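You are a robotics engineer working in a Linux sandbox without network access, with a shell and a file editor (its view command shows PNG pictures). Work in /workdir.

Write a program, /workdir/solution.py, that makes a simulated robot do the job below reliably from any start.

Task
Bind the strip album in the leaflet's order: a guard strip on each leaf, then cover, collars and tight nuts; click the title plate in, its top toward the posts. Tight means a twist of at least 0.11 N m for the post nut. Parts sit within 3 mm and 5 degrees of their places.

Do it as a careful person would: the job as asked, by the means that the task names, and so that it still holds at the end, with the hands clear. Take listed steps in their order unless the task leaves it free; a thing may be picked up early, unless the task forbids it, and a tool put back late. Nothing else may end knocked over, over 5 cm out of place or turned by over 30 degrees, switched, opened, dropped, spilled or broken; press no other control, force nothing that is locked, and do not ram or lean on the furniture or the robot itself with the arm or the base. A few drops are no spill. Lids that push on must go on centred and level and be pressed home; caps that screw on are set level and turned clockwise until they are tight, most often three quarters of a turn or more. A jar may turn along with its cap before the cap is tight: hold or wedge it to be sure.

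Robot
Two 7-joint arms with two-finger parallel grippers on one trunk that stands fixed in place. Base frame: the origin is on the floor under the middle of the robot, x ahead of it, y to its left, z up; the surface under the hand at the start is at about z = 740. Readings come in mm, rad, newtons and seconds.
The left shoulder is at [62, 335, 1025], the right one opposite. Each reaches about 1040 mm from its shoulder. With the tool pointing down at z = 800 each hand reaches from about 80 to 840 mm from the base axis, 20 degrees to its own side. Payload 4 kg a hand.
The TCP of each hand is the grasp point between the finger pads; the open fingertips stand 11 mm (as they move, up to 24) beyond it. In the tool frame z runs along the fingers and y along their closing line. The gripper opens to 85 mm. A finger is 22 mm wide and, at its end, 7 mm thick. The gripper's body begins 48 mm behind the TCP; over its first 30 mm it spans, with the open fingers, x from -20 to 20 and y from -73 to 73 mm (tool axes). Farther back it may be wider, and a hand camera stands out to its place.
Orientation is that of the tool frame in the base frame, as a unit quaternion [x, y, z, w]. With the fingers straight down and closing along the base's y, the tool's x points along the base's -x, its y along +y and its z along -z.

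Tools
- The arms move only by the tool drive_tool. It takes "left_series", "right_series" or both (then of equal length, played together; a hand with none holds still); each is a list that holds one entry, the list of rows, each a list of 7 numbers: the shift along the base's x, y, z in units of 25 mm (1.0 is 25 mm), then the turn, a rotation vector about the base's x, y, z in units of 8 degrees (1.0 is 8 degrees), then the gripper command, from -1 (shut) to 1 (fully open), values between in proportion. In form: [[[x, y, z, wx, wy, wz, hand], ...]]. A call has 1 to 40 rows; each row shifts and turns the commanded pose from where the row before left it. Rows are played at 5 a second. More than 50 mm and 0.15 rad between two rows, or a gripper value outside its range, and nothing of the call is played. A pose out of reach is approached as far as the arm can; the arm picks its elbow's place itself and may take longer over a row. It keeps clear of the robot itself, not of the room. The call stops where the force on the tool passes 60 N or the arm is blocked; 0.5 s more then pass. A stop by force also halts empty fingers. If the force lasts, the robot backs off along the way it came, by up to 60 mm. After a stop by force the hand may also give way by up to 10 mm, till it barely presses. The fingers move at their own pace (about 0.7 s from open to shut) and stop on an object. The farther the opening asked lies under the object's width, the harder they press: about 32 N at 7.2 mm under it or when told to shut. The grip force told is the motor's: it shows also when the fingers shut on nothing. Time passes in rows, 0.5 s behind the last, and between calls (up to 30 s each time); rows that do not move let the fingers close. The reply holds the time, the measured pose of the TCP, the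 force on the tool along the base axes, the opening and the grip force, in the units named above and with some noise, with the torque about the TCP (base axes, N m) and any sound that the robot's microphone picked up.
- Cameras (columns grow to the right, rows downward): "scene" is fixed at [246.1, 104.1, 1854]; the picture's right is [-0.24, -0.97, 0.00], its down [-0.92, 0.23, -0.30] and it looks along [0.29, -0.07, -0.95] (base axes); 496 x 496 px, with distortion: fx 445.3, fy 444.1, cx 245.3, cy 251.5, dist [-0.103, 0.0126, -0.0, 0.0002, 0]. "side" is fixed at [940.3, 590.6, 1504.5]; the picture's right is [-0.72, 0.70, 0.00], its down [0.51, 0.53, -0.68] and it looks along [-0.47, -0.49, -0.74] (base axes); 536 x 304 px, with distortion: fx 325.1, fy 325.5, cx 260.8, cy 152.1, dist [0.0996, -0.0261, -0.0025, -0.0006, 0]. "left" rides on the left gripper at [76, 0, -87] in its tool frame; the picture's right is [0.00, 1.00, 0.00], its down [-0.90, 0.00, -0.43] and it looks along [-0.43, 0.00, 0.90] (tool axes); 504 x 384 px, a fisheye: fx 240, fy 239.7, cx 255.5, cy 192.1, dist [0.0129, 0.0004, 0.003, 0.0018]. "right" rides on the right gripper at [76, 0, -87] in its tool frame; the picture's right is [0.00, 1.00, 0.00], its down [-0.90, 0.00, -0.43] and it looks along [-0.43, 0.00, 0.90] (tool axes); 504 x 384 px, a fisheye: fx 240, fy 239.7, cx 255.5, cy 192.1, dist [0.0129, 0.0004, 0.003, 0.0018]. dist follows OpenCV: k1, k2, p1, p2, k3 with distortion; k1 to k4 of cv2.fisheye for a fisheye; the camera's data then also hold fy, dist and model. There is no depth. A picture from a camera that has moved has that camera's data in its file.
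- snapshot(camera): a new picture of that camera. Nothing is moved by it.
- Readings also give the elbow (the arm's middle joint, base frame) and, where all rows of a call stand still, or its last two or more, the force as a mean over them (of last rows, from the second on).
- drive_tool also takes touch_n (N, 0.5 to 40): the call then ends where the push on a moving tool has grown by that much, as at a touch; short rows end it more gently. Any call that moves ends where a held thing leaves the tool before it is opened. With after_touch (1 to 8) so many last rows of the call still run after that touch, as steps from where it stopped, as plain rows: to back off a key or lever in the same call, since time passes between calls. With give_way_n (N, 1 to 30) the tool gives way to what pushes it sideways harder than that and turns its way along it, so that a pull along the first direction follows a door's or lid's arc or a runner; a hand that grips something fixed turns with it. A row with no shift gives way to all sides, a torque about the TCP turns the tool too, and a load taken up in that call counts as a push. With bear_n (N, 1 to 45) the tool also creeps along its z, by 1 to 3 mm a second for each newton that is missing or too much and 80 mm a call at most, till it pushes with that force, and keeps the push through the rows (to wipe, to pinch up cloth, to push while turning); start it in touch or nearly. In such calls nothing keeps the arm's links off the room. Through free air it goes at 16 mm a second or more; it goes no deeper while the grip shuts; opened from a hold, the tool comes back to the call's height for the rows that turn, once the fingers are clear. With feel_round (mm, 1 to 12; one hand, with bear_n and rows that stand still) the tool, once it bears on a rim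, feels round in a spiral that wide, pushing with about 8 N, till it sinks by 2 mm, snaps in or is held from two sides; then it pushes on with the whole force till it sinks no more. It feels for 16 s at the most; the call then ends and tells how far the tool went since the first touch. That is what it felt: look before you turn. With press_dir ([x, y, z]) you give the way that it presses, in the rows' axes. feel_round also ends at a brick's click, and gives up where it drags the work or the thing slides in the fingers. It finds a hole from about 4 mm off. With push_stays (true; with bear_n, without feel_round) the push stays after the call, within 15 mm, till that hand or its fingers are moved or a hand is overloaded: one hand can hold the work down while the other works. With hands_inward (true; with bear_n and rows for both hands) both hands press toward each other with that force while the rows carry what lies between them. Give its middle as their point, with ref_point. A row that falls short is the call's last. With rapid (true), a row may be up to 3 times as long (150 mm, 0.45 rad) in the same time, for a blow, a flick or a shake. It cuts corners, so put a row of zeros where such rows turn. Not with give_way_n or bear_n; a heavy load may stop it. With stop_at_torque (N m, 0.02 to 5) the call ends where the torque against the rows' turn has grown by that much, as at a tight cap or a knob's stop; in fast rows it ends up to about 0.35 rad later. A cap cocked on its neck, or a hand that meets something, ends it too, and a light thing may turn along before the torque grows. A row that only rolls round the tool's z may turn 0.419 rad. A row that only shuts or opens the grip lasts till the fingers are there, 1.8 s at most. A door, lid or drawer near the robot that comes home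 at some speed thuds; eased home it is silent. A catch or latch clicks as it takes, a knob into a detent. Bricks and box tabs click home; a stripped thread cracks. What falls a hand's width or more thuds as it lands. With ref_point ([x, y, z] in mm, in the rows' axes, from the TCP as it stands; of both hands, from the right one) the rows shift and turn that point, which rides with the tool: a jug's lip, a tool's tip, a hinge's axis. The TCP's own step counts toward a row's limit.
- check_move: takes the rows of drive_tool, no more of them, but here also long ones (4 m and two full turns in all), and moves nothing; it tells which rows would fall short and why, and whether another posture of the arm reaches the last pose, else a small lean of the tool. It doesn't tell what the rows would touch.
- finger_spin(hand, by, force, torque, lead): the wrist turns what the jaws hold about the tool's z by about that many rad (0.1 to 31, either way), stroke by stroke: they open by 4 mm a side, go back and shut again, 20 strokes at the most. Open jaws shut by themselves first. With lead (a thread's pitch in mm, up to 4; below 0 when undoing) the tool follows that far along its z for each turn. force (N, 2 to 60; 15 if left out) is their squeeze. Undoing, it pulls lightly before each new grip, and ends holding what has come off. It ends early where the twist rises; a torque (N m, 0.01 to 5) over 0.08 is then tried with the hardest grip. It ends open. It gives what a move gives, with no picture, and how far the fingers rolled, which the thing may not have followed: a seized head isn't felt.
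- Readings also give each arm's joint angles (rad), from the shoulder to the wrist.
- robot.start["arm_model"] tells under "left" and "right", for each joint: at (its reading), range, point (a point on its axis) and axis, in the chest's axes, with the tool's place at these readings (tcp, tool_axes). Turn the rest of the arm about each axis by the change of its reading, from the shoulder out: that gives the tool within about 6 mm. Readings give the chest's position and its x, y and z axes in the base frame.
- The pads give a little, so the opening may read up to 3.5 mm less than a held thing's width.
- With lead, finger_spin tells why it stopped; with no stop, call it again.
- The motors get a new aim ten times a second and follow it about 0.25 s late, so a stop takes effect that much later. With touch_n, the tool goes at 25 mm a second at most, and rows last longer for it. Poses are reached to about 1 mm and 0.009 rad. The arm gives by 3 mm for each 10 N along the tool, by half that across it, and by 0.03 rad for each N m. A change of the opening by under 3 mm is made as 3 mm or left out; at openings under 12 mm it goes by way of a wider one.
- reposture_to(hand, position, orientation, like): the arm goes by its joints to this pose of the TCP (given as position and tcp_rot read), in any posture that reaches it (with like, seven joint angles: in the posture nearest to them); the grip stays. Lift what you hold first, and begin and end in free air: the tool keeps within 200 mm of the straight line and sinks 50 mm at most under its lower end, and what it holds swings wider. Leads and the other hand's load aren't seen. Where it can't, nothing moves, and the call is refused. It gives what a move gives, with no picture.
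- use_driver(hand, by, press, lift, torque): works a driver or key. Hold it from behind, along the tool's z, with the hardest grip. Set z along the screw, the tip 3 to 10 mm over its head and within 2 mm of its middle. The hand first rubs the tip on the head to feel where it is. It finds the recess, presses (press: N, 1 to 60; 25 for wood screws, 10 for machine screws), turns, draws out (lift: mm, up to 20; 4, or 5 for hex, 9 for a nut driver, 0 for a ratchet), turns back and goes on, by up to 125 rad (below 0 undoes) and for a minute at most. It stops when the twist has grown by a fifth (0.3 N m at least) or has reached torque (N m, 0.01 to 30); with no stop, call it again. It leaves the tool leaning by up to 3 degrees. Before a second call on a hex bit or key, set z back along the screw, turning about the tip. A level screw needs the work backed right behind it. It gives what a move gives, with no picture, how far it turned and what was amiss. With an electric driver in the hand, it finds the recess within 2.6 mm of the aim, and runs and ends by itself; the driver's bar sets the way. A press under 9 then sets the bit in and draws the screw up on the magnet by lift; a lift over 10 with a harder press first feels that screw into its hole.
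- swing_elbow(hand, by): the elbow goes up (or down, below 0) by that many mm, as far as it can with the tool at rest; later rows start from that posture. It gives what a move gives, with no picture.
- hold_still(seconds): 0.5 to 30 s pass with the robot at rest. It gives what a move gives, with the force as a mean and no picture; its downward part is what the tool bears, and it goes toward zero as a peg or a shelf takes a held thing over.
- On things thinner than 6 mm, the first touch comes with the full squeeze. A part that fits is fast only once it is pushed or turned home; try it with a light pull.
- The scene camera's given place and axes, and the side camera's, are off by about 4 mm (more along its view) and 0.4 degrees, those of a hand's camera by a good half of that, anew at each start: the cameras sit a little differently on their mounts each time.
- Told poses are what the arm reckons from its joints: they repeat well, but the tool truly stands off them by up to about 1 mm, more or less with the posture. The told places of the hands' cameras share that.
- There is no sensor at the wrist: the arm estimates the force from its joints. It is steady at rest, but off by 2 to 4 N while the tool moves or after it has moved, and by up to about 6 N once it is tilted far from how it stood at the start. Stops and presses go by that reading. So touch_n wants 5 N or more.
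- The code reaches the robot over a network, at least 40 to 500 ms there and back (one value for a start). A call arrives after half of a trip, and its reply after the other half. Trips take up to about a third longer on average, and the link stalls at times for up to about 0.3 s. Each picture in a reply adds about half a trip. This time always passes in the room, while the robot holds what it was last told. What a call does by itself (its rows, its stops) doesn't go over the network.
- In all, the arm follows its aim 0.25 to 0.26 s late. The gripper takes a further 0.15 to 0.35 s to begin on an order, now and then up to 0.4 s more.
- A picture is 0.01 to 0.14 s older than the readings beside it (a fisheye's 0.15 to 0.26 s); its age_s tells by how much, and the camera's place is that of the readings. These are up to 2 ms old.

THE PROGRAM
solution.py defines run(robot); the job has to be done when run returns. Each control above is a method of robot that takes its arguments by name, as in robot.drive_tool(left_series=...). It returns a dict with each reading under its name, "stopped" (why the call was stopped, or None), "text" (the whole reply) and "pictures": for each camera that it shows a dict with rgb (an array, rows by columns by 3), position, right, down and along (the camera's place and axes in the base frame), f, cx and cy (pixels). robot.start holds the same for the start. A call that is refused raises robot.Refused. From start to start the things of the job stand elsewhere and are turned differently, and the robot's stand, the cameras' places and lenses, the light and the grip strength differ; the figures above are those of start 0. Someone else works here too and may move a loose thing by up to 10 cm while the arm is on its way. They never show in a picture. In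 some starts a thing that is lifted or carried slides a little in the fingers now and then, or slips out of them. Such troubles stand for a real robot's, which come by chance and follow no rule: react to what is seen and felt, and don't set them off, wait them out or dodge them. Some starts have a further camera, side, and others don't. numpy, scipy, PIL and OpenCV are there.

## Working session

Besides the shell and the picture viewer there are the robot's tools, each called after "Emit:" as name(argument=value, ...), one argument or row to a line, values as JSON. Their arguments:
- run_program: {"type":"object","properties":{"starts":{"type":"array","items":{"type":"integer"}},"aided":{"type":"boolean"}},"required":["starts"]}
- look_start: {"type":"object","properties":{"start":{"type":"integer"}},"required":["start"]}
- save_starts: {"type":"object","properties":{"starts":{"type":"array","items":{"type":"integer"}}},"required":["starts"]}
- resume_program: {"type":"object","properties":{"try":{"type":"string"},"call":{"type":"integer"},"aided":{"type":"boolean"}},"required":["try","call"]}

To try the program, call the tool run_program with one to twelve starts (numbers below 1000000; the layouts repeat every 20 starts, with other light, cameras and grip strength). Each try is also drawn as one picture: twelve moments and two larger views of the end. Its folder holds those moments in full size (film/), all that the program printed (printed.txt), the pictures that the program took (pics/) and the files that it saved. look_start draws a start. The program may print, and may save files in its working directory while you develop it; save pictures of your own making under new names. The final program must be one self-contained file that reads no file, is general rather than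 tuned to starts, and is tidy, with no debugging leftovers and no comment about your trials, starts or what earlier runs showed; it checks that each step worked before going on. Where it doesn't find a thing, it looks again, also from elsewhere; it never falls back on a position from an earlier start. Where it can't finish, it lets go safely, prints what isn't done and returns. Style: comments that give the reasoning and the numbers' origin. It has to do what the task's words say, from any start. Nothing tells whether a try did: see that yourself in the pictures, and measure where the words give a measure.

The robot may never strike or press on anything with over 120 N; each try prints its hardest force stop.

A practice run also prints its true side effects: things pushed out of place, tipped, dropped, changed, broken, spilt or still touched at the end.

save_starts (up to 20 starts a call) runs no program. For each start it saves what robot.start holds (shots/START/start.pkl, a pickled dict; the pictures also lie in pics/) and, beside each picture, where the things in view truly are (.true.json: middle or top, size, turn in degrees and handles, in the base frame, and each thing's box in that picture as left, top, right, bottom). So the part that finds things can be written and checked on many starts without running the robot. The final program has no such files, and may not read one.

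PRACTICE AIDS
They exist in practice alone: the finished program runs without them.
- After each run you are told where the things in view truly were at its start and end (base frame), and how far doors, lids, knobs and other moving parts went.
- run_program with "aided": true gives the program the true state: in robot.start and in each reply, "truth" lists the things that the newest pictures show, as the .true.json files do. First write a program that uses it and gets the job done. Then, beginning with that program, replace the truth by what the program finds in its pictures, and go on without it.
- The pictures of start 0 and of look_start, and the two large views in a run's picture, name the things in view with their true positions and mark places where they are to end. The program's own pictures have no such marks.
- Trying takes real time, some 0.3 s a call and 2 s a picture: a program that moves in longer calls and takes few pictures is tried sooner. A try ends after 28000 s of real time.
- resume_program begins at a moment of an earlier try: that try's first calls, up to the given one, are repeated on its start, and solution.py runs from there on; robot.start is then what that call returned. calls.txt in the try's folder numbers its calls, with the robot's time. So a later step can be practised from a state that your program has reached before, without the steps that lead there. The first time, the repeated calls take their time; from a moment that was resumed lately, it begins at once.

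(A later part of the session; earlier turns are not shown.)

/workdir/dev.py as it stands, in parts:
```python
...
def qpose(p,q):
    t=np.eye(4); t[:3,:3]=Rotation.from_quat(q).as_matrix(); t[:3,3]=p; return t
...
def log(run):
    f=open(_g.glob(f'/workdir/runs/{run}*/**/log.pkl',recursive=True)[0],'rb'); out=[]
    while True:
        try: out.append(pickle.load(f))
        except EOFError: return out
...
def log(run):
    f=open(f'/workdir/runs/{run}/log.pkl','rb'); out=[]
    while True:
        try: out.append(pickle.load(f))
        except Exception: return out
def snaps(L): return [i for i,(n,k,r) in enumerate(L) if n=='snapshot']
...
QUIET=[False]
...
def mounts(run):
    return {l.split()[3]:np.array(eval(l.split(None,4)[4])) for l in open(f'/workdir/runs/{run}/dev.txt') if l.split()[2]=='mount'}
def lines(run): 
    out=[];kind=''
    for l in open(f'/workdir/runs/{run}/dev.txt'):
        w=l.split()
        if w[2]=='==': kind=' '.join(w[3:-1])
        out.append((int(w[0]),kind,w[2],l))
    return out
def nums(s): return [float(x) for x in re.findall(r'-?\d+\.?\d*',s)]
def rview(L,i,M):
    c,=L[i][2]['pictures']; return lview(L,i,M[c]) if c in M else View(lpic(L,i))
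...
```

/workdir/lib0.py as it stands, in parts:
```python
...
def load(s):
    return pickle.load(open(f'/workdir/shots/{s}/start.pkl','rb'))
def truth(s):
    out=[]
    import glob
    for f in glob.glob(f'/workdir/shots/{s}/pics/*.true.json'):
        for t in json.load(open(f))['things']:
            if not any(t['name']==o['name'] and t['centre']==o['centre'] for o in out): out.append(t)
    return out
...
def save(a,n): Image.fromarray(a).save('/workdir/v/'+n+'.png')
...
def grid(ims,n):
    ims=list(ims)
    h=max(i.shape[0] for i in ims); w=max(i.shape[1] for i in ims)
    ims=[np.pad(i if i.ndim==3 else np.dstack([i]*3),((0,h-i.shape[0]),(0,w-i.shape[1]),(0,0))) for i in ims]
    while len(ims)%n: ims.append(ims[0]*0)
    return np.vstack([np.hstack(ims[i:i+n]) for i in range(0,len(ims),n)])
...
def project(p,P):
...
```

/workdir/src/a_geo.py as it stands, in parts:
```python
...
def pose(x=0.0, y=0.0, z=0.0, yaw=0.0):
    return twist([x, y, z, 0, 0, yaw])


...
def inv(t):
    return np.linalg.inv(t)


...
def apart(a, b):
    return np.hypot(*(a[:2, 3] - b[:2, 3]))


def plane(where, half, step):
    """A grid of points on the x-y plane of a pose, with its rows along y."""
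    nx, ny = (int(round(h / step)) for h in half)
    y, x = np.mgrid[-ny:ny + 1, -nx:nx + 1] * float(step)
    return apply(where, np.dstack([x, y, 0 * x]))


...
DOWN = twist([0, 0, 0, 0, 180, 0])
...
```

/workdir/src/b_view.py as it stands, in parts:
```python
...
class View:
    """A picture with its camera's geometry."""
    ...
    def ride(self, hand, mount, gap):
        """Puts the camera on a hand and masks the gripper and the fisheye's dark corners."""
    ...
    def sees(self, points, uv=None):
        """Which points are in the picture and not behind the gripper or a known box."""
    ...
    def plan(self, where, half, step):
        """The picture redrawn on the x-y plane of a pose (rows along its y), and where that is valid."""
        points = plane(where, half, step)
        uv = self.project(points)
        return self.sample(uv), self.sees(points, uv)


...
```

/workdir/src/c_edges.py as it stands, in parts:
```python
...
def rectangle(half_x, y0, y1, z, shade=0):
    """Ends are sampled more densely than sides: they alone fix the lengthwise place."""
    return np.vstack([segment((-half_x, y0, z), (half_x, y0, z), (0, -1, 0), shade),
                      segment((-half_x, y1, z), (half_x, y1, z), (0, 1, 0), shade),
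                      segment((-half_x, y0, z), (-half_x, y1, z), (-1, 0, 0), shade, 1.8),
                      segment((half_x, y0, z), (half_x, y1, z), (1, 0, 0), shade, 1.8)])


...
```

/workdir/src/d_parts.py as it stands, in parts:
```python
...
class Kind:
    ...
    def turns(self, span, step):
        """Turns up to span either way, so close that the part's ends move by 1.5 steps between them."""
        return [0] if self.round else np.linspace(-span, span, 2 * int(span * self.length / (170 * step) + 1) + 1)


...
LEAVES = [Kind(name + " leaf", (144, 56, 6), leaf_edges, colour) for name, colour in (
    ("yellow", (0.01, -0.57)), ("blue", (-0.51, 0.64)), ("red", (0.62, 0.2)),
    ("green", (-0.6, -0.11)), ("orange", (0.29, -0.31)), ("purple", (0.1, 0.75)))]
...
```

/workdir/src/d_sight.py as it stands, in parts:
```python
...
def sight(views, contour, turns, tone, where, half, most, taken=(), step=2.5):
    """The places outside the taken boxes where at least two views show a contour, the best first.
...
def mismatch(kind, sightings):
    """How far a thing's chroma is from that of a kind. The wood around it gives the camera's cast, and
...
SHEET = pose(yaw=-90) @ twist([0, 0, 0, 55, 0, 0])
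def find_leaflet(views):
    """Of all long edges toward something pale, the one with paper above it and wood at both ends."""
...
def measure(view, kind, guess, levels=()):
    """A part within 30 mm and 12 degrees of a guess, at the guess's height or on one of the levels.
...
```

```bash
cd /workdir && ls v | head -100; ls runs; cat dev.py | head -120; cat t29.py; cat mksurv.py
```

```text
a.png
b.png
c.png
hleft.png
hright.png
m0.png
m12.png
m18.png
m6.png
s.png
002_start0
003_start13
004_start13
005_start13
006_start13
007_start13
008_start13
009_start13
010_start13
011_start13
011_start33
011_start53
012_start0
012_start1
012_start12
012_start15
012_start2
012_start3
012_start4
012_start5
012_start6
012_start7
012_start8
012_start9
013_start0
014_start1
014_start10
014_start12
014_start15
014_start18
014_start2
014_start3
014_start4
014_start5
014_start6
014_start7
014_start8
015_start0
import sys; sys.path.insert(0,'/workdir')
from lib0 import *
import glob as _g
for _f in sorted(_g.glob('/workdir/src/[a-y]_*.py')): exec(compile(open(_f).read(),_f,'exec'))
def qpose(p,q):
    t=np.eye(4); t[:3,:3]=Rotation.from_quat(q).as_matrix(); t[:3,3]=p; return t
def mount_of(s,h):
    d=load(s); return inv(qpose(d[h+'_position'],d[h+'_tcp_rot']))@View(d['pictures'][h]).told
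def draw(v,items,k=2,mask=True):
    im=v.rgb.astype(np.uint8).copy()
    if mask: im[cv2.morphologyEx(v.clear,cv2.MORPH_GRADIENT,np.ones((2,2)))>0]=(255,0,255)
    im=up(im,k).copy()
    for model,T in items:
        e=model(apply(inv(T),v.pose[:3,3])); P=apply(T,e[:,:3]); ok=v.sees(P)
        for u in v.project(P[ok]): cv2.circle(im,tuple(((u*k+(k-1)/2)*16).astype(int).tolist()),12,(0,255,255),-1,cv2.LINE_AA,4)
    return im
def fmt(T): return '[%.2f %.2f %.2f yaw %.2f tilt %.2f]'%(*T[:3,3],yaw_of(T),tilt_of(T))
def log(run):
    f=open(_g.glob(f'/workdir/runs/{run}*/**/log.pkl',recursive=True)[0],'rb'); out=[]
    while True:
        try: out.append(pickle.load(f))
        except EOFError: return out
def lpic(L,i,c=None):
    P=L[i][2]['pictures']; p=dict(P[c] if c else list(P.values())[0]); p['rgb']=cv2.imdecode(p['png'],1); return p
np.set_printoptions(suppress=True,linewidth=200)
def lview(L,i,mount):
    c,=L[i][2]['pictures']; j=i
    while c+'_position' not in L[j][2]: j-=1
    r=L[j][2]; return View(lpic(L,i)).ride(qpose(r[c+'_position'],r[c+'_tcp_rot'])@DOWN,mount,r[c+'_finger_gap'])
def crop(v,P,h=40,k=5,im=None):
    u=v.project(np.array(P,float)).round().astype(int); a=np.pad(v.rgb.astype(np.uint8),((h,h),(h,h),(0,0)))
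    return up(a[u[1]:u[1]+2*h,u[0]:u[0]+2*h],k)
def dcrop(v,items,P,h=40,k=5):
    u=v.project(np.array(P,float)).round().astype(int).clip(0,[503,383])*k; a=np.pad(draw(v,items,k),((h*k,h*k),(h*k,h*k),(0,0)))
    return a[u[1]:u[1]+2*h*k,u[0]:u[0]+2*h*k]
def log(run):
    f=open(f'/workdir/runs/{run}/log.pkl','rb'); out=[]
    while True:
        try: out.append(pickle.load(f))
        except Exception: return out
def snaps(L): return [i for i,(n,k,r) in enumerate(L) if n=='snapshot']
def mount0(L,h):
    r=L[0][2]; return inv(qpose(r[h+'_position'],r[h+'_tcp_rot'])@DOWN)@View(lpic(L,0,h)).pose

QUIET=[False]
def note(*a):
    if not QUIET[0]: print(*a)
def six(T): return '['+' '.join('%.1f'%x for x in untwist(T))+']'
import re
def mounts(run):
    return {l.split()[3]:np.array(eval(l.split(None,4)[4])) for l in open(f'/workdir/runs/{run}/dev.txt') if l.split()[2]=='mount'}
def lines(run): 
    out=[];kind=''
    for l in open(f'/workdir/runs/{run}/dev.txt'):
        w=l.split()
        if w[2]=='==': kind=' '.join(w[3:-1])
        out.append((int(w[0]),kind,w[2],l))
    return out
def nums(s): return [float(x) for x in re.findall(r'-?\d+\.?\d*',s)]
def rview(L,i,M):
    c,=L[i][2]['pictures']; return lview(L,i,M[c]) if c in M else View(lpic(L,i))
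KINDS={k.name:k for k in (*LEAVES,STRIP,COVER,BOARD,PLATE,COLLAR,NUT)}
from dev import *
def mk(d):
    v=View.__new__(View); v.__dict__=dict(d,rgb=d['rgb'].astype(np.float32)); return v
for run,(V,tr) in pickle.load(open('SURV.pkl','rb')).items():
    if len(sys.argv)>1 and run[:3] not in sys.argv[1:]: continue
    V=[mk(d) for d in V]; QUIET[0]=True
    lf=find_leaflet(V); taken=[(lf@pose(145),(300,430))]; out=run[4:]
    for K in [LEAVES[i] for i in (1,3,5,2,0,4)]:
        f=find(K,V,pose(570,0,750),(330,510),2,taken); taken.append((f[0][1],K.size))
        t=[t for t in tr if t['name'].startswith(K.name.split()[0])][0]; e=np.hypot(*(f[0][1][:2,3]-t['centre'][:2]))
        mm=[mismatch(k,f[0][2]) for k in LEAVES]; own=mm.pop(LEAVES.index(K))
        out+=' | %s %.2f/%.2f c%.2f/%.2f%s'%(K.name[0],f[0][0],f[1][0],own,min(mm),'' if e<15 else ' WRONG')
    print(out,flush=True)
from dev import *
import os
S=pickle.load(open('SURV.pkl','rb')) if os.path.exists('SURV.pkl') else {}
for run in sorted(os.listdir('runs')):
    if run[:3] not in sys.argv[1:]: continue
    L=log(run); sn=snaps(L); M={h:mount0(L,h) for h in ('left','right')}
    k=[j for j,i in enumerate(sn) if 'scene' in L[i][2]['pictures']][0]
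    V=[rview(L,i,M).__dict__ for i in sn[k-6:k+1]]
    for d in V: d['rgb']=d['rgb'].astype(np.uint8)
    S[run]=(V,L[0][2].get('truth'))
pickle.dump(S,open('SURV.pkl','wb'))
```

```bash
cd /workdir && cat lib0.py | head -40; cat > t31.py <<'E'
from dev import *
run='014_start3'
L=log(run); M=mounts(run)
lf=[l for l in lines(run) if l[2]=='leaflet'][-1][3]; print(lf)
n=nums(lf.split('leaflet')[1]); T=pose(n[0],n[1],n[2],n[3])
best=[]
for i in snaps(L):
    c,=L[i][2]['pictures']
    if c not in M: continue
    v=rview(L,i,M)
    P=plane(T@SHEET@pose(0,150),(210,148),20)
    ok=v.sees(P); uv=v.project(P)
    best.append((ok.mean(),np.ptp(uv[...,0])*np.ptp(uv[...,1]),i))
best.sort(reverse=True); print(best[:8])
ims=[rview(L,i,M).plan(T@SHEET@pose(0,150),(240,160),0.6)[0][::-1].astype(np.uint8) for _,_,i in best[:4]]
save('a',grid(ims,2))
E
python t31.py
```

```text
import pickle, json, numpy as np, cv2
from PIL import Image
def load(s):
    return pickle.load(open(f'/workdir/shots/{s}/start.pkl','rb'))
def truth(s):
    out=[]
    import glob
    for f in glob.glob(f'/workdir/shots/{s}/pics/*.true.json'):
        for t in json.load(open(f))['things']:
            if not any(t['name']==o['name'] and t['centre']==o['centre'] for o in out): out.append(t)
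    return out
def up(a,k=2): return cv2.resize(a,None,fx=k,fy=k,interpolation=cv2.INTER_CUBIC)
def save(a,n): Image.fromarray(a).save('/workdir/v/'+n+'.png')
import glob,os
def pic(run,n):
    f=glob.glob(f'/workdir/runs/{run}*/pics/{n:03d}_*.png')[0]
    d=json.load(open(f[:-4]+'.json')); d={k:(np.array(v) if isinstance(v,list) else v) for k,v in d.items()}
    d['rgb']=np.array(Image.open(f).convert('RGB')); return d
def grid(ims,n):
    ims=list(ims)
    h=max(i.shape[0] for i in ims); w=max(i.shape[1] for i in ims)
    ims=[np.pad(i if i.ndim==3 else np.dstack([i]*3),((0,h-i.shape[0]),(0,w-i.shape[1]),(0,0))) for i in ims]
    while len(ims)%n: ims.append(ims[0]*0)
    return np.vstack([np.hstack(ims[i:i+n]) for i in range(0,len(ims),n)])
def axes(p):
    M=np.array([p['right'],p['down'],p['along']],float); u,_,vt=np.linalg.svd(M); return u@vt
def project(p,P):
    c=(np.asarray(P,float)-p['position'])@axes(p).T; k=p['dist']
    if p['model']=='fisheye':
        r=np.hypot(c[...,0],c[...,1])+1e-9; t=np.arctan2(r,c[...,2]); t2=t*t
        s=t*(1+t2*(k[0]+t2*(k[1]+t2*(k[2]+t2*k[3]))))/r
        x=c[...,0]*s; y=c[...,1]*s
    else:
        a=c[...,0]/c[...,2]; b=c[...,1]/c[...,2]; r2=a*a+b*b; s=1+r2*(k[0]+r2*(k[1]+r2*k[4]))
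        x=a*s+2*k[2]*a*b+k[3]*(r2+2*a*a); y=b*s+k[2]*(r2+2*b*b)+2*k[3]*a*b
    return np.stack([x*p['f']+p['cx'],y*p['fy']+p['cy']],-1)
def ray(p,uv):
    uv=np.asarray(uv,float); x=(uv[...,0]-p['cx'])/p['f']; y=(uv[...,1]-p['cy'])/p['fy']; k=p['dist']
    d=np.hypot(x,y)+1e-9; t=d.copy()
    for _ in range(10):
18 44s leaflet [592.0 20.0 740.0 y-4.5 t0.0]

[(np.float64(0.6507936507936508), np.float64(93079.10211353909), 12), (np.float64(0.6285714285714286), np.float64(77124.13960089504), 5), (np.float64(0.5301587301587302), np.float64(106946.33961262825), 363), (np.float64(0.4857142857142857), np.float64(110346.03757960373), 356), (np.float64(0.473015873015873), np.float64(60101.45135734315), 14), (np.float64(0.3619047619047619), np.float64(47113.26036359281), 7), (np.float64(0.26031746031746034), np.float64(7966258.552811554), 430), (np.float64(0.26031746031746034), np.float64(1710843.7318958705), 428)]Traceback (most recent call last):
  File "/workdir/t31.py", line 16, in <module>
    save('a',grid(ims,2))
    ~~~~^^^^^^^^^^^^^^^^^
  File "/workdir/lib0.py", line 13, in save
    def save(a,n): Image.fromarray(a).save('/workdir/v/'+n+'.png')
                   ~~~~~~~~~~~~~~~^^^
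    arr = obj.__array_interface__
          ^^^^^^^^^^^^^^^^^^^^^^^
AttributeError: 'str' object has no attribute '__array_interface__'
```

```bash
cd /workdir && sed -i "s/save('a',grid(ims,2))/save(grid(ims,2),'a')/" t31.py && python t31.py >/dev/null
```

```text
(no output)
```

View /workdir/v/a.png

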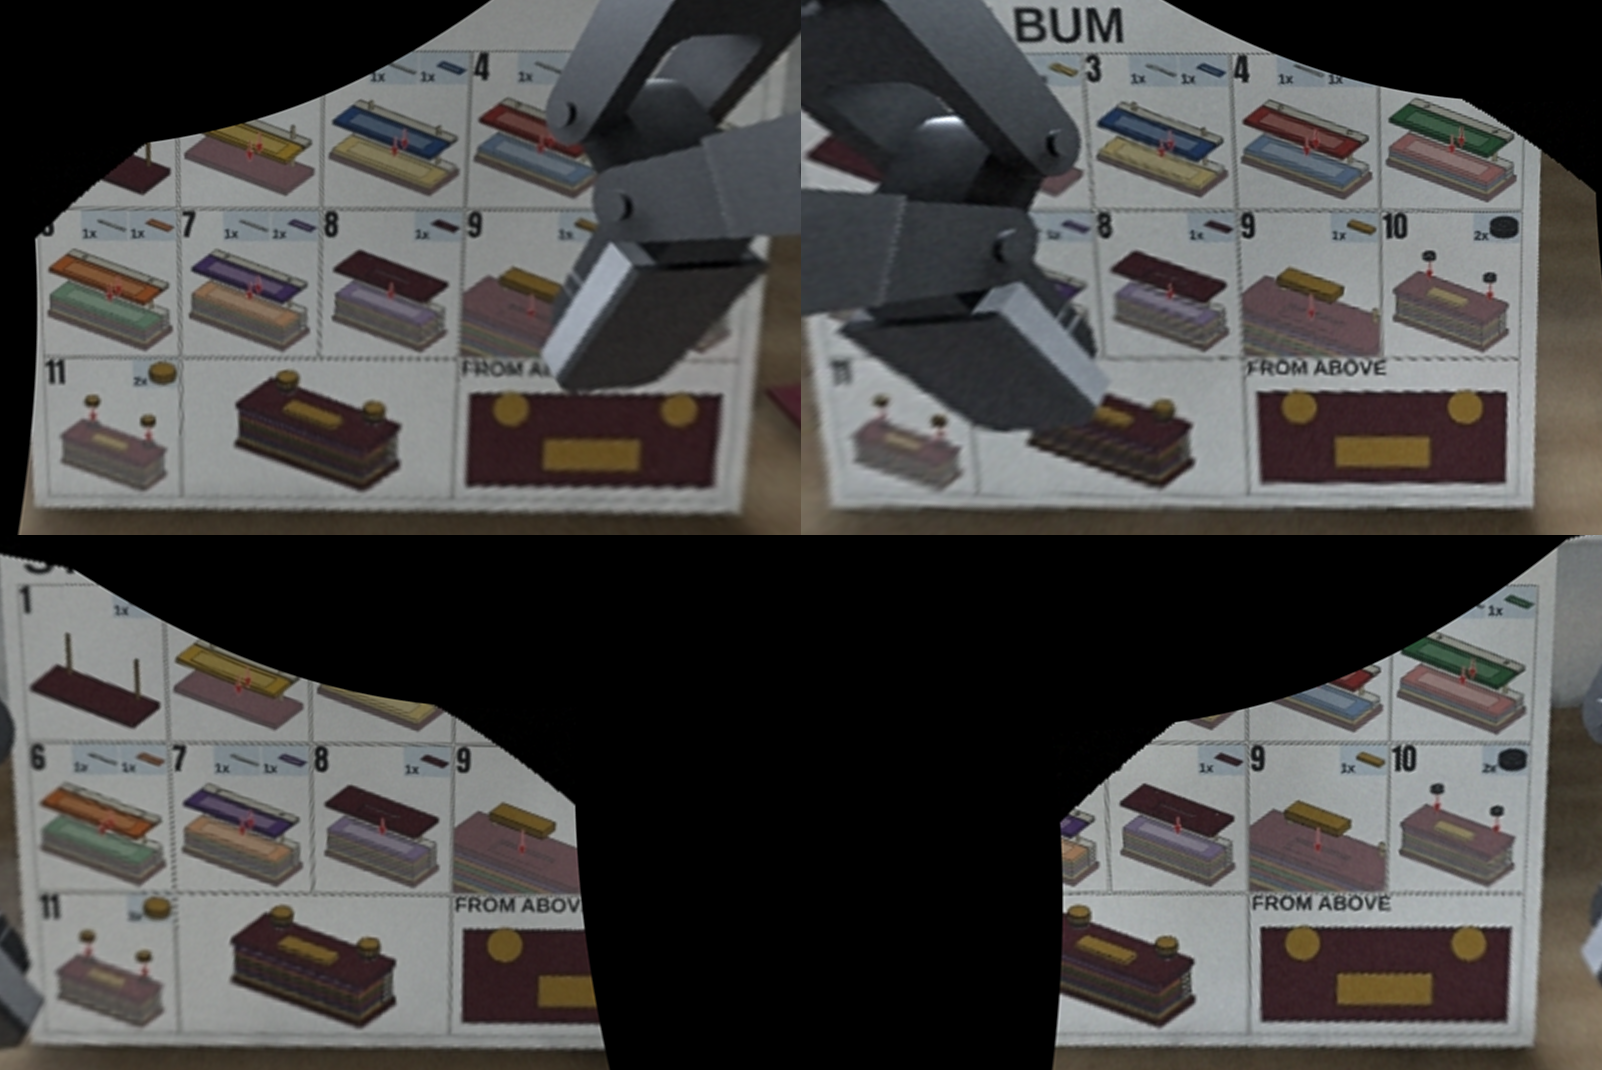

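```bash
cd /workdir && cat > t32.py <<'E'
from dev import *
from multiprocessing import Pool
def mk(d):
    v=View.__new__(View); v.__dict__=dict(d,rgb=d['rgb'].astype(np.float32)); return v
S=pickle.load(open('SURV.pkl','rb'))
PRINT=np.vstack([rectangle(55.3,-22,3.4,5),rectangle(71.8,11,27.8,5)])
def one(run):
    V,tr=S[run]
    V=[mk(d) for d in V]; QUIET[0]=True
    lf=find_leaflet(V); taken=[(lf@pose(145),(300,430))]; out=run[4:]
    f=sight(V,PRINT,LEAVES[0].turns(180,3),white,pose(570,0,750),(330,510),12,taken,3)
    for s,w,seen in f:
        t=min(tr,key=lambda t:np.hypot(*(w[:2,3]-t['centre'][:2]))); e=np.hypot(*(w[:2,3]-t['centre'][:2]))
        out+=' | %.2f %s %.0f'%(s,t['name'][:3] if e<30 else '-',e)
    return out
cv2.setNumThreads(1)
with Pool(os.cpu_count()) as p:
    for o in p.imap(one,S): print(o,flush=True)
E
nproc; time python t32.py
```

```text
2
start0 | 0.59 gua 23 | 0.57 pur 7 | 0.56 blu 4 | 0.53 gua 19 | 0.50 - 83 | 0.45 - 73 | 0.44 - 62 | 0.43 - 44 | 0.43 - 186 | 0.43 - 70 | 0.43 - 34 | 0.43 gua 22
start1 | 0.64 blu 5 | 0.61 pur 5 | 0.53 - 114 | 0.50 gua 22 | 0.49 gua 20 | 0.47 gua 20 | 0.44 - 36 | 0.44 gua 20 | 0.39 - 40 | 0.36 - 98 | 0.35 - 98 | 0.35 - 173
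start10 | 0.64 blu 5 | 0.62 pur 5 | 0.45 - 74 | 0.44 gua 20 | 0.43 gua 20 | 0.42 - 59 | 0.41 - 61 | 0.41 - 113 | 0.39 - 48 | 0.37 - 36 | 0.37 - 42 | 0.33 - 117
start12 | 0.58 pur 4 | 0.57 blu 3 | 0.51 - 140 | 0.51 - 39 | 0.50 gua 11 | 0.49 - 66 | 0.47 gua 17 | 0.46 gua 18 | 0.41 - 43 | 0.41 ora 6 | 0.39 - 108 | 0.39 - 143
start15 | 0.62 pur 5 | 0.59 blu 3 | 0.58 gua 25 | 0.52 gua 13 | 0.47 gua 26 | 0.45 gua 16 | 0.44 - 91 | 0.44 - 42 | 0.39 - 101 | 0.39 - 86 | 0.38 - 137 | 0.38 - 39
start18 | 0.63 gua 18 | 0.63 blu 11 | 0.62 pur 10 | 0.51 - 97 | 0.49 gua 22 | 0.46 gua 21 | 0.45 gua 23 | 0.41 - 71 | 0.41 - 38 | 0.40 - 188 | 0.38 - 38 | 0.38 - 95
start2 | 0.60 pur 4 | 0.59 blu 5 | 0.57 gua 20 | 0.49 gua 23 | 0.47 - 106 | 0.46 - 67 | 0.44 gua 29 | 0.43 - 70 | 0.42 gua 22 | 0.42 - 46 | 0.40 red 29 | 0.39 - 120
start3 | 0.66 gua 21 | 0.61 blu 12 | 0.60 pur 6 | 0.56 gua 19 | 0.47 gua 20 | 0.46 - 113 | 0.44 gua 21 | 0.43 pos 22 | 0.41 - 45 | 0.39 - 100 | 0.37 - 99 | 0.36 - 163
start4 | 0.60 blu 5 | 0.59 pur 4 | 0.56 gua 22 | 0.52 gua 23 | 0.43 - 81 | 0.43 gua 22 | 0.42 gua 23 | 0.35 - 78 | 0.35 - 298 | 0.35 - 156 | 0.34 - 40 | 0.34 - 118
start5 | 0.63 blu 5 | 0.62 pur 9 | 0.53 gua 20 | 0.49 - 140 | 0.46 gua 16 | 0.45 gua 21 | 0.42 gua 21 | 0.41 - 122 | 0.35 ora 23 | 0.34 - 134 | 0.34 red 17 | 0.33 pos 12
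start6 | 0.59 gua 20 | 0.56 gua 23 | 0.56 pur 5 | 0.54 blu 4 | 0.52 - 160 | 0.50 - 75 | 0.49 gua 21 | 0.46 - 31 | 0.43 - 42 | 0.40 - 150 | 0.40 pos 27 | 0.40 - 137
start7 | 0.56 pur 5 | 0.55 blu 6 | 0.48 gua 25 | 0.48 gua 21 | 0.46 gua 23 | 0.42 - 124 | 0.37 red 8 | 0.37 - 95 | 0.36 gre 2 | 0.34 - 59 | 0.34 - 77 | 0.33 yel 22
start8 | 0.63 gua 22 | 0.60 blu 6 | 0.59 pur 6 | 0.52 gua 20 | 0.44 gua 22 | 0.42 gua 21 | 0.41 - 161 | 0.41 - 42 | 0.40 - 84 | 0.38 - 186 | 0.35 - 72 | 0.35 - 114
real	0m45.459s
user	1m23.943s
sys	0m0.640s
```

```bash
cd /workdir && cat > t33.py <<'E'
from dev import *
def mk(d):
    v=View.__new__(View); v.__dict__=dict(d,rgb=d['rgb'].astype(np.float32)); return v
S=pickle.load(open('SURV.pkl','rb'))
ims=[]
for run,names in (('014_start12',('orange','yellow','red')),('014_start2',('orange','yellow')),('014_start18',('orange','yellow'))):
    V,tr=S[run]; V=[mk(d) for d in V]
    for n in names:
        t=[t for t in tr if t['name'].startswith(n)][0]; print(t)
        T=pose(*t['centre'][:2],755,t.get('yaw',0))
        for v in V:
            im,ok=v.plan(T,(100,55),0.9); im=im*(0.4+0.6*ok[...,None]); ims.append(im.astype(np.uint8))
save(grid(ims,7),'a')
E
python t33.py
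```

```text
{'name': 'orange album leaf', 'centre': [516.0, -214.0, 753.0], 'size': [144.0, 56.0, 6.0], 'yaw': -86.0, 'tilt': 0, 'foot_top_z': [750.0, 756.0]}
{'name': 'yellow album leaf', 'centre': [690.0, -203.0, 753.0], 'size': [144.0, 56.0, 6.0], 'yaw': -86.0, 'tilt': 0, 'foot_top_z': [750.0, 756.0]}
{'name': 'red album leaf', 'centre': [603.0, -209.0, 753.0], 'size': [144.0, 56.0, 6.0], 'yaw': -86.0, 'tilt': 0, 'foot_top_z': [750.0, 756.0]}
{'name': 'orange album leaf', 'centre': [419.0, -156.0, 753.0], 'size': [144.0, 56.0, 6.0], 'yaw': -89.0, 'tilt': 0, 'foot_top_z': [750.0, 756.0]}
{'name': 'yellow album leaf', 'centre': [593.0, -153.0, 753.0], 'size': [144.0, 56.0, 6.0], 'yaw': -89.0, 'tilt': 0, 'foot_top_z': [750.0, 756.0]}
{'name': 'orange album leaf', 'centre': [424.0, -245.0, 753.0], 'size': [144.0, 56.0, 6.0], 'yaw': -96.0, 'tilt': 0, 'foot_top_z': [750.0, 756.0]}
{'name': 'yellow album leaf', 'centre': [597.0, -263.0, 753.0], 'size': [144.0, 56.0, 6.0], 'yaw': -96.0, 'tilt': 0, 'foot_top_z': [750.0, 756.0]}
```

View /workdir/v/a.png

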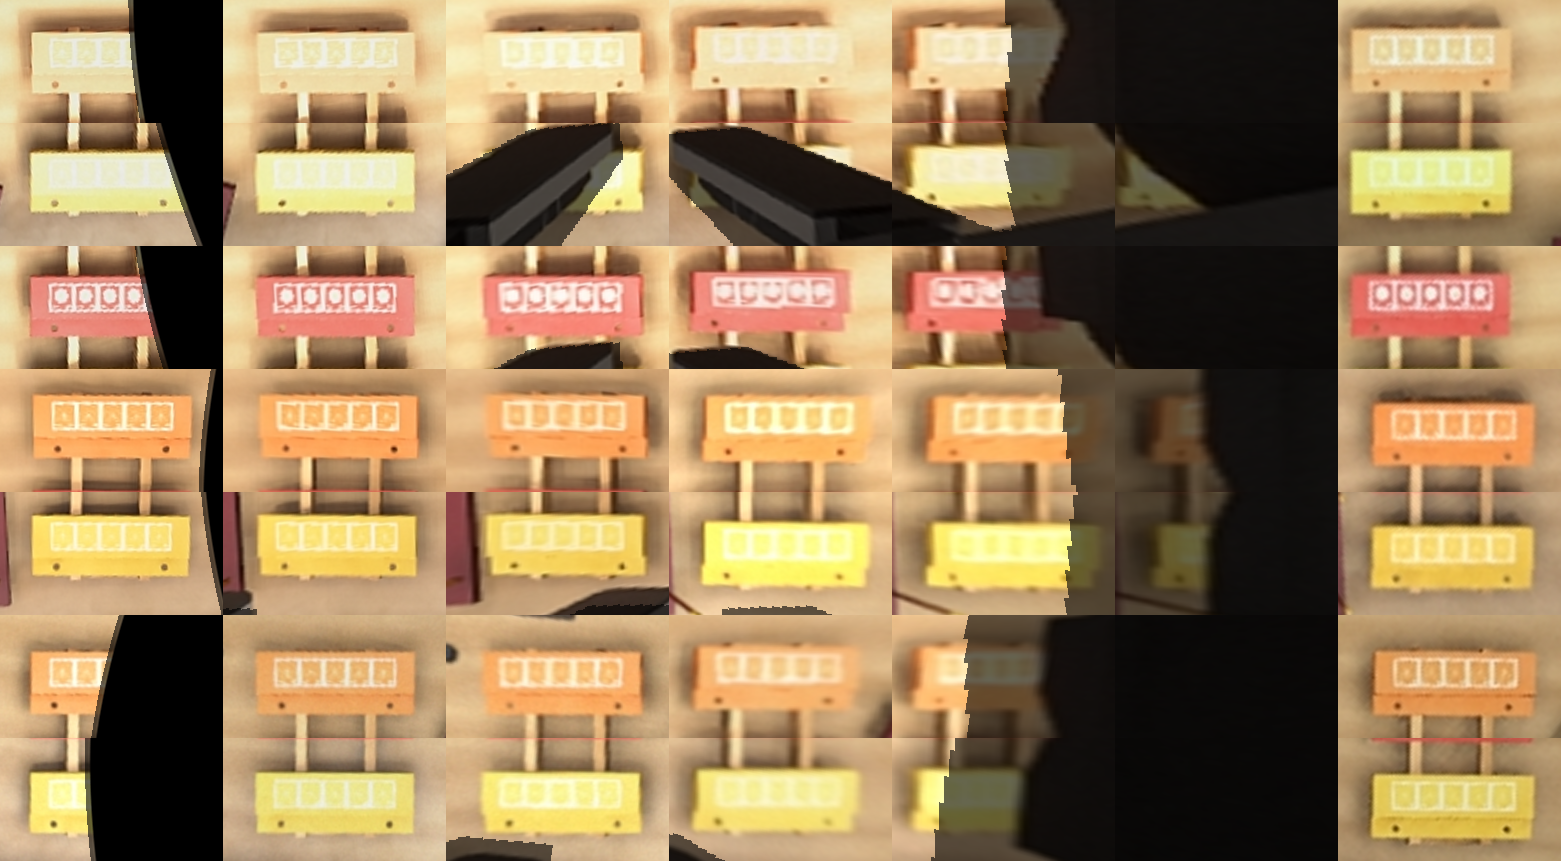

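```bash
cd /workdir && cat > t32.py <<'E'
from dev import *
from multiprocessing import Pool
def mk(d):
    v=View.__new__(View); v.__dict__=dict(d,rgb=d['rgb'].astype(np.float32)); return v
S=pickle.load(open('SURV.pkl','rb'))
PRINT=rectangle(55.3,-22,3.4,5)
def one(run):
    V,tr=S[run]
    V=[mk(d) for d in V]; QUIET[0]=True
    lf=find_leaflet(V); taken=[(lf@pose(145),(300,430))]; out=''
    for tag,c,span,step in (('out',LEAVES[0].contour,90,4),('print',PRINT,180,3)):
        out+=run[4:]+' '+tag
        f=sight(V,c,LEAVES[0].turns(span,step),white,pose(570,0,750),(330,510),9,taken,step)
        for s,w,seen in f:
            t=min(tr,key=lambda t:np.hypot(*(w[:2,3]-t['centre'][:2]))); e=np.hypot(*(w[:2,3]-t['centre'][:2]))
            out+=' | %.2f %s %.0f'%(s,t['name'][:3] if e<30 else '-',e)
            if run=='014_start12': out+=' '+str(np.round([mismatch(k,seen) for k in LEAVES],2))
        out+='\n'
    return out
cv2.setNumThreads(1)
with Pool(os.cpu_count()) as p:
    for o in p.imap(one,S): print(o,end='',flush=True)
E
time python t32.py
```

```text
start0 out | 0.91 blu 1 | 0.89 pur 2 | 0.68 gua 22 | 0.67 - 36 | 0.59 - 34 | 0.54 - 87 | 0.53 - 138 | 0.50 - 78 | 0.49 - 197
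start0 print | 0.82 red 8 | 0.79 yel 16 | 0.74 pur 2 | 0.71 gre 23 | 0.70 blu 20 | 0.66 ora 20 | 0.60 - 31 | 0.59 gua 26 | 0.59 - 69
start1 out | 0.93 blu 0 | 0.90 pur 5 | 0.71 - 32 | 0.68 - 42 | 0.68 gua 22 | 0.48 - 99 | 0.45 - 129 | 0.44 - 66 | 0.44 - 145
start1 print | 0.82 red 15 | 0.80 pur 14 | 0.80 blu 14 | 0.69 yel 3 | 0.67 gua 18 | 0.67 ora 15 | 0.66 gua 18 | 0.66 gua 18 | 0.64 gua 18
start10 out | 0.92 blu 5 | 0.91 pur 2 | 0.68 gua 22 | 0.68 - 38 | 0.67 gua 22 | 0.51 - 87 | 0.50 - 79 | 0.48 - 70 | 0.46 gre 5
start10 print | 0.81 red 18 | 0.78 pur 17 | 0.75 blu 18 | 0.70 yel 4 | 0.68 gua 20 | 0.67 gua 20 | 0.66 gua 21 | 0.65 gre 2 | 0.63 gua 22
start12 out | 0.94 blu 9 [0.17 0.06 0.17 0.54 0.17 0.59] | 0.89 pur 5 [0.4  0.7  0.55 0.52 0.4  0.07] | 0.70 ora 3 [0.19 0.21 0.33 0.2  0.18 0.29] | 0.67 - 40 [0.52 0.13 0.65 0.13 0.29 0.19] | 0.66 gua 13 [0.55 0.19 0.61 0.19 0.39 0.28] | 0.59 - 126 [0.18 0.24 0.31 0.27 0.18 0.33] | 0.56 yel 1 [0.1  0.24 0.27 0.36 0.11 0.3 ] | 0.56 - 87 [0.19 0.27 0.33 0.28 0.2  0.37] | 0.55 - 78 [0.21 0.26 0.34 0.4  0.22 0.35]
start12 print | 0.82 red 18 [0.71 0.26 0.14 0.26 0.42 0.36] | 0.79 pur 25 [0.41 0.68 0.54 0.48 0.42 0.09] | 0.76 gre 24 [0.63 0.58 0.62 0.11 0.47 0.72] | 0.75 yel 1 [0.11 0.25 0.29 0.38 0.12 0.31] | 0.69 gua 19 [0.53 0.18 0.58 0.17 0.36 0.27] | 0.69 ora 19 [0.41 0.21 0.5  0.2  0.29 0.29] | 0.66 - 38 [0.49 0.13 0.57 0.13 0.29 0.19] | 0.65 gua 18 [0.52 0.15 0.6  0.14 0.34 0.23] | 0.63 - 145 [0.17 0.25 0.39 0.24 0.21 0.42]
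start15 out | 0.91 blu 4 | 0.89 pur 4 | 0.67 - 42 | 0.60 gua 15 | 0.60 gua 17 | 0.53 - 65 | 0.52 - 102 | 0.52 - 35 | 0.52 - 58
start15 print | 0.85 red 17 | 0.81 pur 4 | 0.81 yel 17 | 0.77 blu 15 | 0.71 ora 4 | 0.70 gua 24 | 0.70 gua 23 | 0.68 gua 24 | 0.67 gre 23
start18 out | 0.92 pur 1 | 0.91 blu 4 | 0.72 gua 22 | 0.70 gua 22 | 0.66 gua 20 | 0.56 - 93 | 0.48 - 186 | 0.48 - 156 | 0.46 - 69
start18 print | 0.85 red 16 | 0.78 pur 16 | 0.78 yel 15 | 0.77 blu 11 | 0.72 ora 3 | 0.68 gre 9 | 0.65 gua 13 | 0.63 gua 22 | 0.63 gua 13
start2 out | 0.93 blu 4 | 0.91 pur 3 | 0.65 gua 23 | 0.61 gua 20 | 0.55 - 61 | 0.54 - 73 | 0.48 red 21 | 0.47 - 71 | 0.47 - 121
start2 print | 0.83 red 24 | 0.80 pur 25 | 0.75 yel 27 | 0.75 blu 8 | 0.71 ora 24 | 0.65 - 35 | 0.65 - 36 | 0.61 gua 16 | 0.57 - 182
start3 out | 0.93 blu 2 | 0.91 pur 7 | 0.66 gua 22 | 0.65 gua 19 | 0.63 gua 20 | 0.46 - 46 | 0.44 - 169 | 0.43 - 88 | 0.42 gre 2
start3 print | 0.83 pur 8 | 0.79 blu 14 | 0.77 red 13 | 0.68 gre 17 | 0.65 yel 17 | 0.64 gua 22 | 0.60 - 65 | 0.60 ora 6 | 0.59 gua 27
start4 out | 0.92 blu 1 | 0.91 pur 2 | 0.68 gua 22 | 0.67 gua 21 | 0.52 - 76 | 0.46 - 358 | 0.45 - 106 | 0.44 - 89 | 0.44 - 97
start4 print | 0.79 red 3 | 0.77 pur 16 | 0.77 blu 18 | 0.63 gua 21 | 0.62 gua 21 | 0.62 gua 24 | 0.62 ora 20 | 0.61 yel 21 | 0.60 gua 21
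start5 out | 0.92 blu 5 | 0.90 pur 3 | 0.68 gua 22 | 0.67 gua 21 | 0.52 - 122 | 0.49 - 102 | 0.47 pos 8 | 0.44 ora 25 | 0.43 - 121
start5 print | 0.81 red 14 | 0.80 pur 13 | 0.76 blu 5 | 0.69 yel 6 | 0.69 gre 20 | 0.65 ora 14 | 0.60 - 55 | 0.58 - 78 | 0.58 gua 19
start6 out | 0.93 pur 4 | 0.92 blu 1 | 0.69 - 165 | 0.68 - 39 | 0.64 - 40 | 0.58 - 75 | 0.56 gua 21 | 0.54 - 82 | 0.54 - 32
start6 print | 0.82 red 15 | 0.70 gua 24 | 0.70 yel 18 | 0.68 pur 4 | 0.68 ora 1 | 0.68 gua 25 | 0.66 gua 17 | 0.66 gua 15 | 0.66 - 61
start7 out | 0.91 pur 5 | 0.82 blu 5 | 0.69 gua 22 | 0.65 gua 21 | 0.62 gua 22 | 0.49 - 89 | 0.48 - 75 | 0.46 - 62 | 0.45 - 82
start7 print | 0.81 red 19 | 0.79 pur 2 | 0.78 blu 18 | 0.68 ora 14 | 0.66 gua 20 | 0.66 gua 18 | 0.65 yel 13 | 0.64 gua 16 | 0.62 gre 2
start8 out | 0.92 blu 3 | 0.89 pur 2 | 0.69 - 43 | 0.65 gua 21 | 0.63 - 34 | 0.53 - 82 | 0.49 - 68 | 0.48 - 90 | 0.47 - 82
start8 print | 0.81 red 5 | 0.80 pur 18 | 0.76 blu 15 | 0.70 yel 18 | 0.64 gua 22 | 0.63 gre 2 | 0.62 gua 18 | 0.60 ora 3 | 0.59 - 30
real	1m6.875s
user	2m3.178s
sys	0m0.671s
```

Emit:
save_starts(
  starts=[100,101,102,103,104,105,106,107,108,109,110,111,112,113,114,115,116,117,118,119],
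)

```text
shots/100: start.pkl, pics/000_scene.true.json, pics/000_right.true.json, pics/000_left.true.json, pics/000_side.true.json
shots/101: start.pkl, pics/000_scene.true.json, pics/000_right.true.json, pics/000_left.true.json, pics/000_side.true.json
shots/102: start.pkl, pics/000_scene.true.json, pics/000_right.true.json, pics/000_left.true.json, pics/000_side.true.json
shots/103: start.pkl, pics/000_scene.true.json, pics/000_right.true.json, pics/000_left.true.json, pics/000_side.true.json
shots/104: start.pkl, pics/000_scene.true.json, pics/000_right.true.json, pics/000_left.true.json, pics/000_side.true.json
shots/105: start.pkl, pics/000_scene.true.json, pics/000_right.true.json, pics/000_left.true.json, pics/000_side.true.json
shots/106: start.pkl, pics/000_scene.true.json, pics/000_right.true.json, pics/000_left.true.json, pics/000_side.true.json
shots/107: start.pkl, pics/000_scene.true.json, pics/000_right.true.json, pics/000_left.true.json, pics/000_side.true.json
shots/108: start.pkl, pics/000_scene.true.json, pics/000_right.true.json, pics/000_left.true.json, pics/000_side.true.json
shots/109: start.pkl, pics/000_scene.true.json, pics/000_right.true.json, pics/000_left.true.json, pics/000_side.true.json
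shots/110: start.pkl, pics/000_scene.true.json, pics/000_right.true.json, pics/000_left.true.json, pics/000_side.true.json
shots/111: start.pkl, pics/000_scene.true.json, pics/000_right.true.json, pics/000_left.true.json, pics/000_side.true.json
shots/112: start.pkl, pics/000_scene.true.json, pics/000_right.true.json, pics/000_left.true.json, pics/000_side.true.json
shots/113: start.pkl, pics/000_scene.true.json, pics/000_right.true.json, pics/000_left.true.json, pics/000_side.true.json
shots/114: start.pkl, pics/000_scene.true.json, pics/000_right.true.json, pics/000_left.true.json, pics/000_side.true.json
shots/115: start.pkl, pics/000_scene.true.json, pics/000_right.true.json, pics/000_left.true.json, pics/000_side.true.json
shots/116: start.pkl, pics/000_scene.true.json, pics/000_right.true.json, pics/000_left.true.json, pics/000_side.true.json
shots/117: start.pkl, pics/000_scene.true.json, pics/000_right.true.json, pics/000_left.true.json, pics/000_side.true.json
shots/118: start.pkl, pics/000_scene.true.json, pics/000_right.true.json, pics/000_left.true.json, pics/000_side.true.json
shots/119: start.pkl, pics/000_scene.true.json, pics/000_right.true.json, pics/000_left.true.json, pics/000_side.true.json
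```

Emit:
save_starts(
  starts=[120,121,122,123,124,125,126,127,128,129,130,131,132,133,134,135,136,137,138,139],
)

```text
shots/120: start.pkl, pics/000_scene.true.json, pics/000_right.true.json, pics/000_left.true.json, pics/000_side.true.json
shots/121: start.pkl, pics/000_scene.true.json, pics/000_right.true.json, pics/000_left.true.json, pics/000_side.true.json
shots/122: start.pkl, pics/000_scene.true.json, pics/000_right.true.json, pics/000_left.true.json, pics/000_side.true.json
shots/123: start.pkl, pics/000_scene.true.json, pics/000_right.true.json, pics/000_left.true.json, pics/000_side.true.json
shots/124: start.pkl, pics/000_scene.true.json, pics/000_right.true.json, pics/000_left.true.json, pics/000_side.true.json
shots/125: start.pkl, pics/000_scene.true.json, pics/000_right.true.json, pics/000_left.true.json, pics/000_side.true.json
shots/126: start.pkl, pics/000_scene.true.json, pics/000_right.true.json, pics/000_left.true.json, pics/000_side.true.json
shots/127: start.pkl, pics/000_scene.true.json, pics/000_right.true.json, pics/000_left.true.json, pics/000_side.true.json
shots/128: start.pkl, pics/000_scene.true.json, pics/000_right.true.json, pics/000_left.true.json, pics/000_side.true.json
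shots/129: start.pkl, pics/000_scene.true.json, pics/000_right.true.json, pics/000_left.true.json, pics/000_side.true.json
shots/130: start.pkl, pics/000_scene.true.json, pics/000_right.true.json, pics/000_left.true.json, pics/000_side.true.json
shots/131: start.pkl, pics/000_scene.true.json, pics/000_right.true.json, pics/000_left.true.json, pics/000_side.true.json
shots/132: start.pkl, pics/000_scene.true.json, pics/000_right.true.json, pics/000_left.true.json, pics/000_side.true.json
shots/133: start.pkl, pics/000_scene.true.json, pics/000_right.true.json, pics/000_left.true.json, pics/000_side.true.json
shots/134: start.pkl, pics/000_scene.true.json, pics/000_right.true.json, pics/000_left.true.json, pics/000_side.true.json
shots/135: start.pkl, pics/000_scene.true.json, pics/000_right.true.json, pics/000_left.true.json, pics/000_side.true.json
shots/136: start.pkl, pics/000_scene.true.json, pics/000_right.true.json, pics/000_left.true.json, pics/000_side.true.json
shots/137: start.pkl, pics/000_scene.true.json, pics/000_right.true.json, pics/000_left.true.json, pics/000_side.true.json
shots/138: start.pkl, pics/000_scene.true.json, pics/000_right.true.json, pics/000_left.true.json, pics/000_side.true.json
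shots/139: start.pkl, pics/000_scene.true.json, pics/000_right.true.json, pics/000_left.true.json, pics/000_side.true.json
```

Emit:
save_starts(
  starts=[140,141,142,143,144,145,146,147,148,149,150,151,152,153,154,155,156,157,158,159],
)

```text
shots/140: start.pkl, pics/000_scene.true.json, pics/000_right.true.json, pics/000_left.true.json, pics/000_side.true.json
shots/141: start.pkl, pics/000_scene.true.json, pics/000_right.true.json, pics/000_left.true.json, pics/000_side.true.json
shots/142: start.pkl, pics/000_scene.true.json, pics/000_right.true.json, pics/000_left.true.json, pics/000_side.true.json
shots/143: start.pkl, pics/000_scene.true.json, pics/000_right.true.json, pics/000_left.true.json, pics/000_side.true.json
shots/144: start.pkl, pics/000_scene.true.json, pics/000_right.true.json, pics/000_left.true.json, pics/000_side.true.json
shots/145: start.pkl, pics/000_scene.true.json, pics/000_right.true.json, pics/000_left.true.json, pics/000_side.true.json
shots/146: start.pkl, pics/000_scene.true.json, pics/000_right.true.json, pics/000_left.true.json, pics/000_side.true.json
shots/147: start.pkl, pics/000_scene.true.json, pics/000_right.true.json, pics/000_left.true.json, pics/000_side.true.json
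shots/148: start.pkl, pics/000_scene.true.json, pics/000_right.true.json, pics/000_left.true.json, pics/000_side.true.json
shots/149: start.pkl, pics/000_scene.true.json, pics/000_right.true.json, pics/000_left.true.json, pics/000_side.true.json
shots/150: start.pkl, pics/000_scene.true.json, pics/000_right.true.json, pics/000_left.true.json, pics/000_side.true.json
shots/151: start.pkl, pics/000_scene.true.json, pics/000_right.true.json, pics/000_left.true.json, pics/000_side.true.json
shots/152: start.pkl, pics/000_scene.true.json, pics/000_right.true.json, pics/000_left.true.json, pics/000_side.true.json
shots/153: start.pkl, pics/000_scene.true.json, pics/000_right.true.json, pics/000_left.true.json, pics/000_side.true.json
shots/154: start.pkl, pics/000_scene.true.json, pics/000_right.true.json, pics/000_left.true.json, pics/000_side.true.json
shots/155: start.pkl, pics/000_scene.true.json, pics/000_right.true.json, pics/000_left.true.json, pics/000_side.true.json
shots/156: start.pkl, pics/000_scene.true.json, pics/000_right.true.json, pics/000_left.true.json, pics/000_side.true.json
shots/157: start.pkl, pics/000_scene.true.json, pics/000_right.true.json, pics/000_left.true.json, pics/000_side.true.json
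shots/158: start.pkl, pics/000_scene.true.json, pics/000_right.true.json, pics/000_left.true.json, pics/000_side.true.json
shots/159: start.pkl, pics/000_scene.true.json, pics/000_right.true.json, pics/000_left.true.json, pics/000_side.true.json
```

Emit:
save_starts(
  starts=[160,161,162,163,164,165,166,167,168,169,170,171,172,173,174,175,176,177,178,179],
)

```text
shots/160: start.pkl, pics/000_scene.true.json, pics/000_right.true.json, pics/000_left.true.json, pics/000_side.true.json
shots/161: start.pkl, pics/000_scene.true.json, pics/000_right.true.json, pics/000_left.true.json, pics/000_side.true.json
shots/162: start.pkl, pics/000_scene.true.json, pics/000_right.true.json, pics/000_left.true.json, pics/000_side.true.json
shots/163: start.pkl, pics/000_scene.true.json, pics/000_right.true.json, pics/000_left.true.json, pics/000_side.true.json
shots/164: start.pkl, pics/000_scene.true.json, pics/000_right.true.json, pics/000_left.true.json, pics/000_side.true.json
shots/165: start.pkl, pics/000_scene.true.json, pics/000_right.true.json, pics/000_left.true.json, pics/000_side.true.json
shots/166: start.pkl, pics/000_scene.true.json, pics/000_right.true.json, pics/000_left.true.json, pics/000_side.true.json
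shots/167: start.pkl, pics/000_scene.true.json, pics/000_right.true.json, pics/000_left.true.json, pics/000_side.true.json
shots/168: start.pkl, pics/000_scene.true.json, pics/000_right.true.json, pics/000_left.true.json, pics/000_side.true.json
shots/169: start.pkl, pics/000_scene.true.json, pics/000_right.true.json, pics/000_left.true.json, pics/000_side.true.json
shots/170: start.pkl, pics/000_scene.true.json, pics/000_right.true.json, pics/000_left.true.json, pics/000_side.true.json
shots/171: start.pkl, pics/000_scene.true.json, pics/000_right.true.json, pics/000_left.true.json, pics/000_side.true.json
shots/172: start.pkl, pics/000_scene.true.json, pics/000_right.true.json, pics/000_left.true.json, pics/000_side.true.json
shots/173: start.pkl, pics/000_scene.true.json, pics/000_right.true.json, pics/000_left.true.json, pics/000_side.true.json
shots/174: start.pkl, pics/000_scene.true.json, pics/000_right.true.json, pics/000_left.true.json, pics/000_side.true.json
shots/175: start.pkl, pics/000_scene.true.json, pics/000_right.true.json, pics/000_left.true.json, pics/000_side.true.json
shots/176: start.pkl, pics/000_scene.true.json, pics/000_right.true.json, pics/000_left.true.json, pics/000_side.true.json
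shots/177: start.pkl, pics/000_scene.true.json, pics/000_right.true.json, pics/000_left.true.json, pics/000_side.true.json
shots/178: start.pkl, pics/000_scene.true.json, pics/000_right.true.json, pics/000_left.true.json, pics/000_side.true.json
shots/179: start.pkl, pics/000_scene.true.json, pics/000_right.true.json, pics/000_left.true.json, pics/000_side.true.json
```

```bash
cd /workdir && cat > t34.py <<'E'
from dev import *
D=[]
for s in sorted(map(int,os.listdir('shots'))):
    d=load(s); tr=truth(s)
    for c in ('scene','left','right'):
        v=View(d['pictures'][c])
        if c!='scene':
            h=qpose(d[c+'_position'],d[c+'_tcp_rot'])@DOWN; v.ride(h,inv(h)@v.pose,85)
        for K in LEAVES:
            t=[t for t in tr if t['name'].startswith(K.name.split()[0]+' album')]
            if not t: continue
            t=t[0]; T=pose(*t['centre'][:2],750,t['yaw'])
            if v.sees(plane(T,(72,28),8)).mean()<0.9: continue
            QUIET[0]=True
            f=measure(v,K,T,[750])
            im=v.plan(f.pose@pose(z=5),(90,45),1.2)[0].astype(np.uint8)
            D.append((s,c,K.name,f.support,apart(f.pose,T),im,np.linalg.norm(v.pose[:3,3]-T[:3,3])))
pickle.dump(D,open('FAR.pkl','wb'))
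for c in ('scene','left','right'):
  for K in LEAVES:
    x=np.array([d[3] for d in D if d[1]==c and d[2]==K.name]); 
    if len(x): print(c,K.name,len(x),np.percentile(x,[0,5,20,50]).round(2))
O=[d for d in D if d[2][0]=='o' and d[1]=='scene']
O.sort(key=lambda d:-np.median(d[5][20:55,20:130,2]))
ims=[]
for d in O[:100]:
    im=d[5].copy(); cv2.putText(im,str(d[0]),(2,12),0,0.45,(0,0,255),1); ims.append(im)
save(grid(ims,10),'a')
E
time python t34.py
```

```text
scene yellow leaf 100 [0.33 0.4  0.73 0.92]
scene blue leaf 100 [0.23 0.76 0.88 0.93]
scene red leaf 100 [0.38 0.56 0.73 0.89]
scene green leaf 100 [0.52 0.72 0.8  0.88]
scene orange leaf 100 [0.31 0.42 0.75 0.9 ]
scene purple leaf 100 [0.17 0.74 0.84 0.91]
left yellow leaf 83 [0.56 0.7  0.77 0.8 ]
left blue leaf 95 [0.78 0.83 0.88 0.93]
left red leaf 62 [0.64 0.66 0.71 0.78]
left green leaf 69 [0.66 0.72 0.79 0.82]
left orange leaf 44 [0.58 0.65 0.73 0.82]
left purple leaf 98 [0.73 0.75 0.81 0.86]
right yellow leaf 75 [0.71 0.78 0.81 0.84]
right blue leaf 97 [0.7  0.82 0.87 0.91]
right red leaf 93 [0.75 0.79 0.82 0.85]
right green leaf 59 [0.72 0.73 0.75 0.82]
right orange leaf 99 [0.71 0.78 0.89 0.97]
right purple leaf 92 [0.71 0.74 0.78 0.84]
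real	1m55.883s
user	1m48.085s
sys	0m1.050s
```

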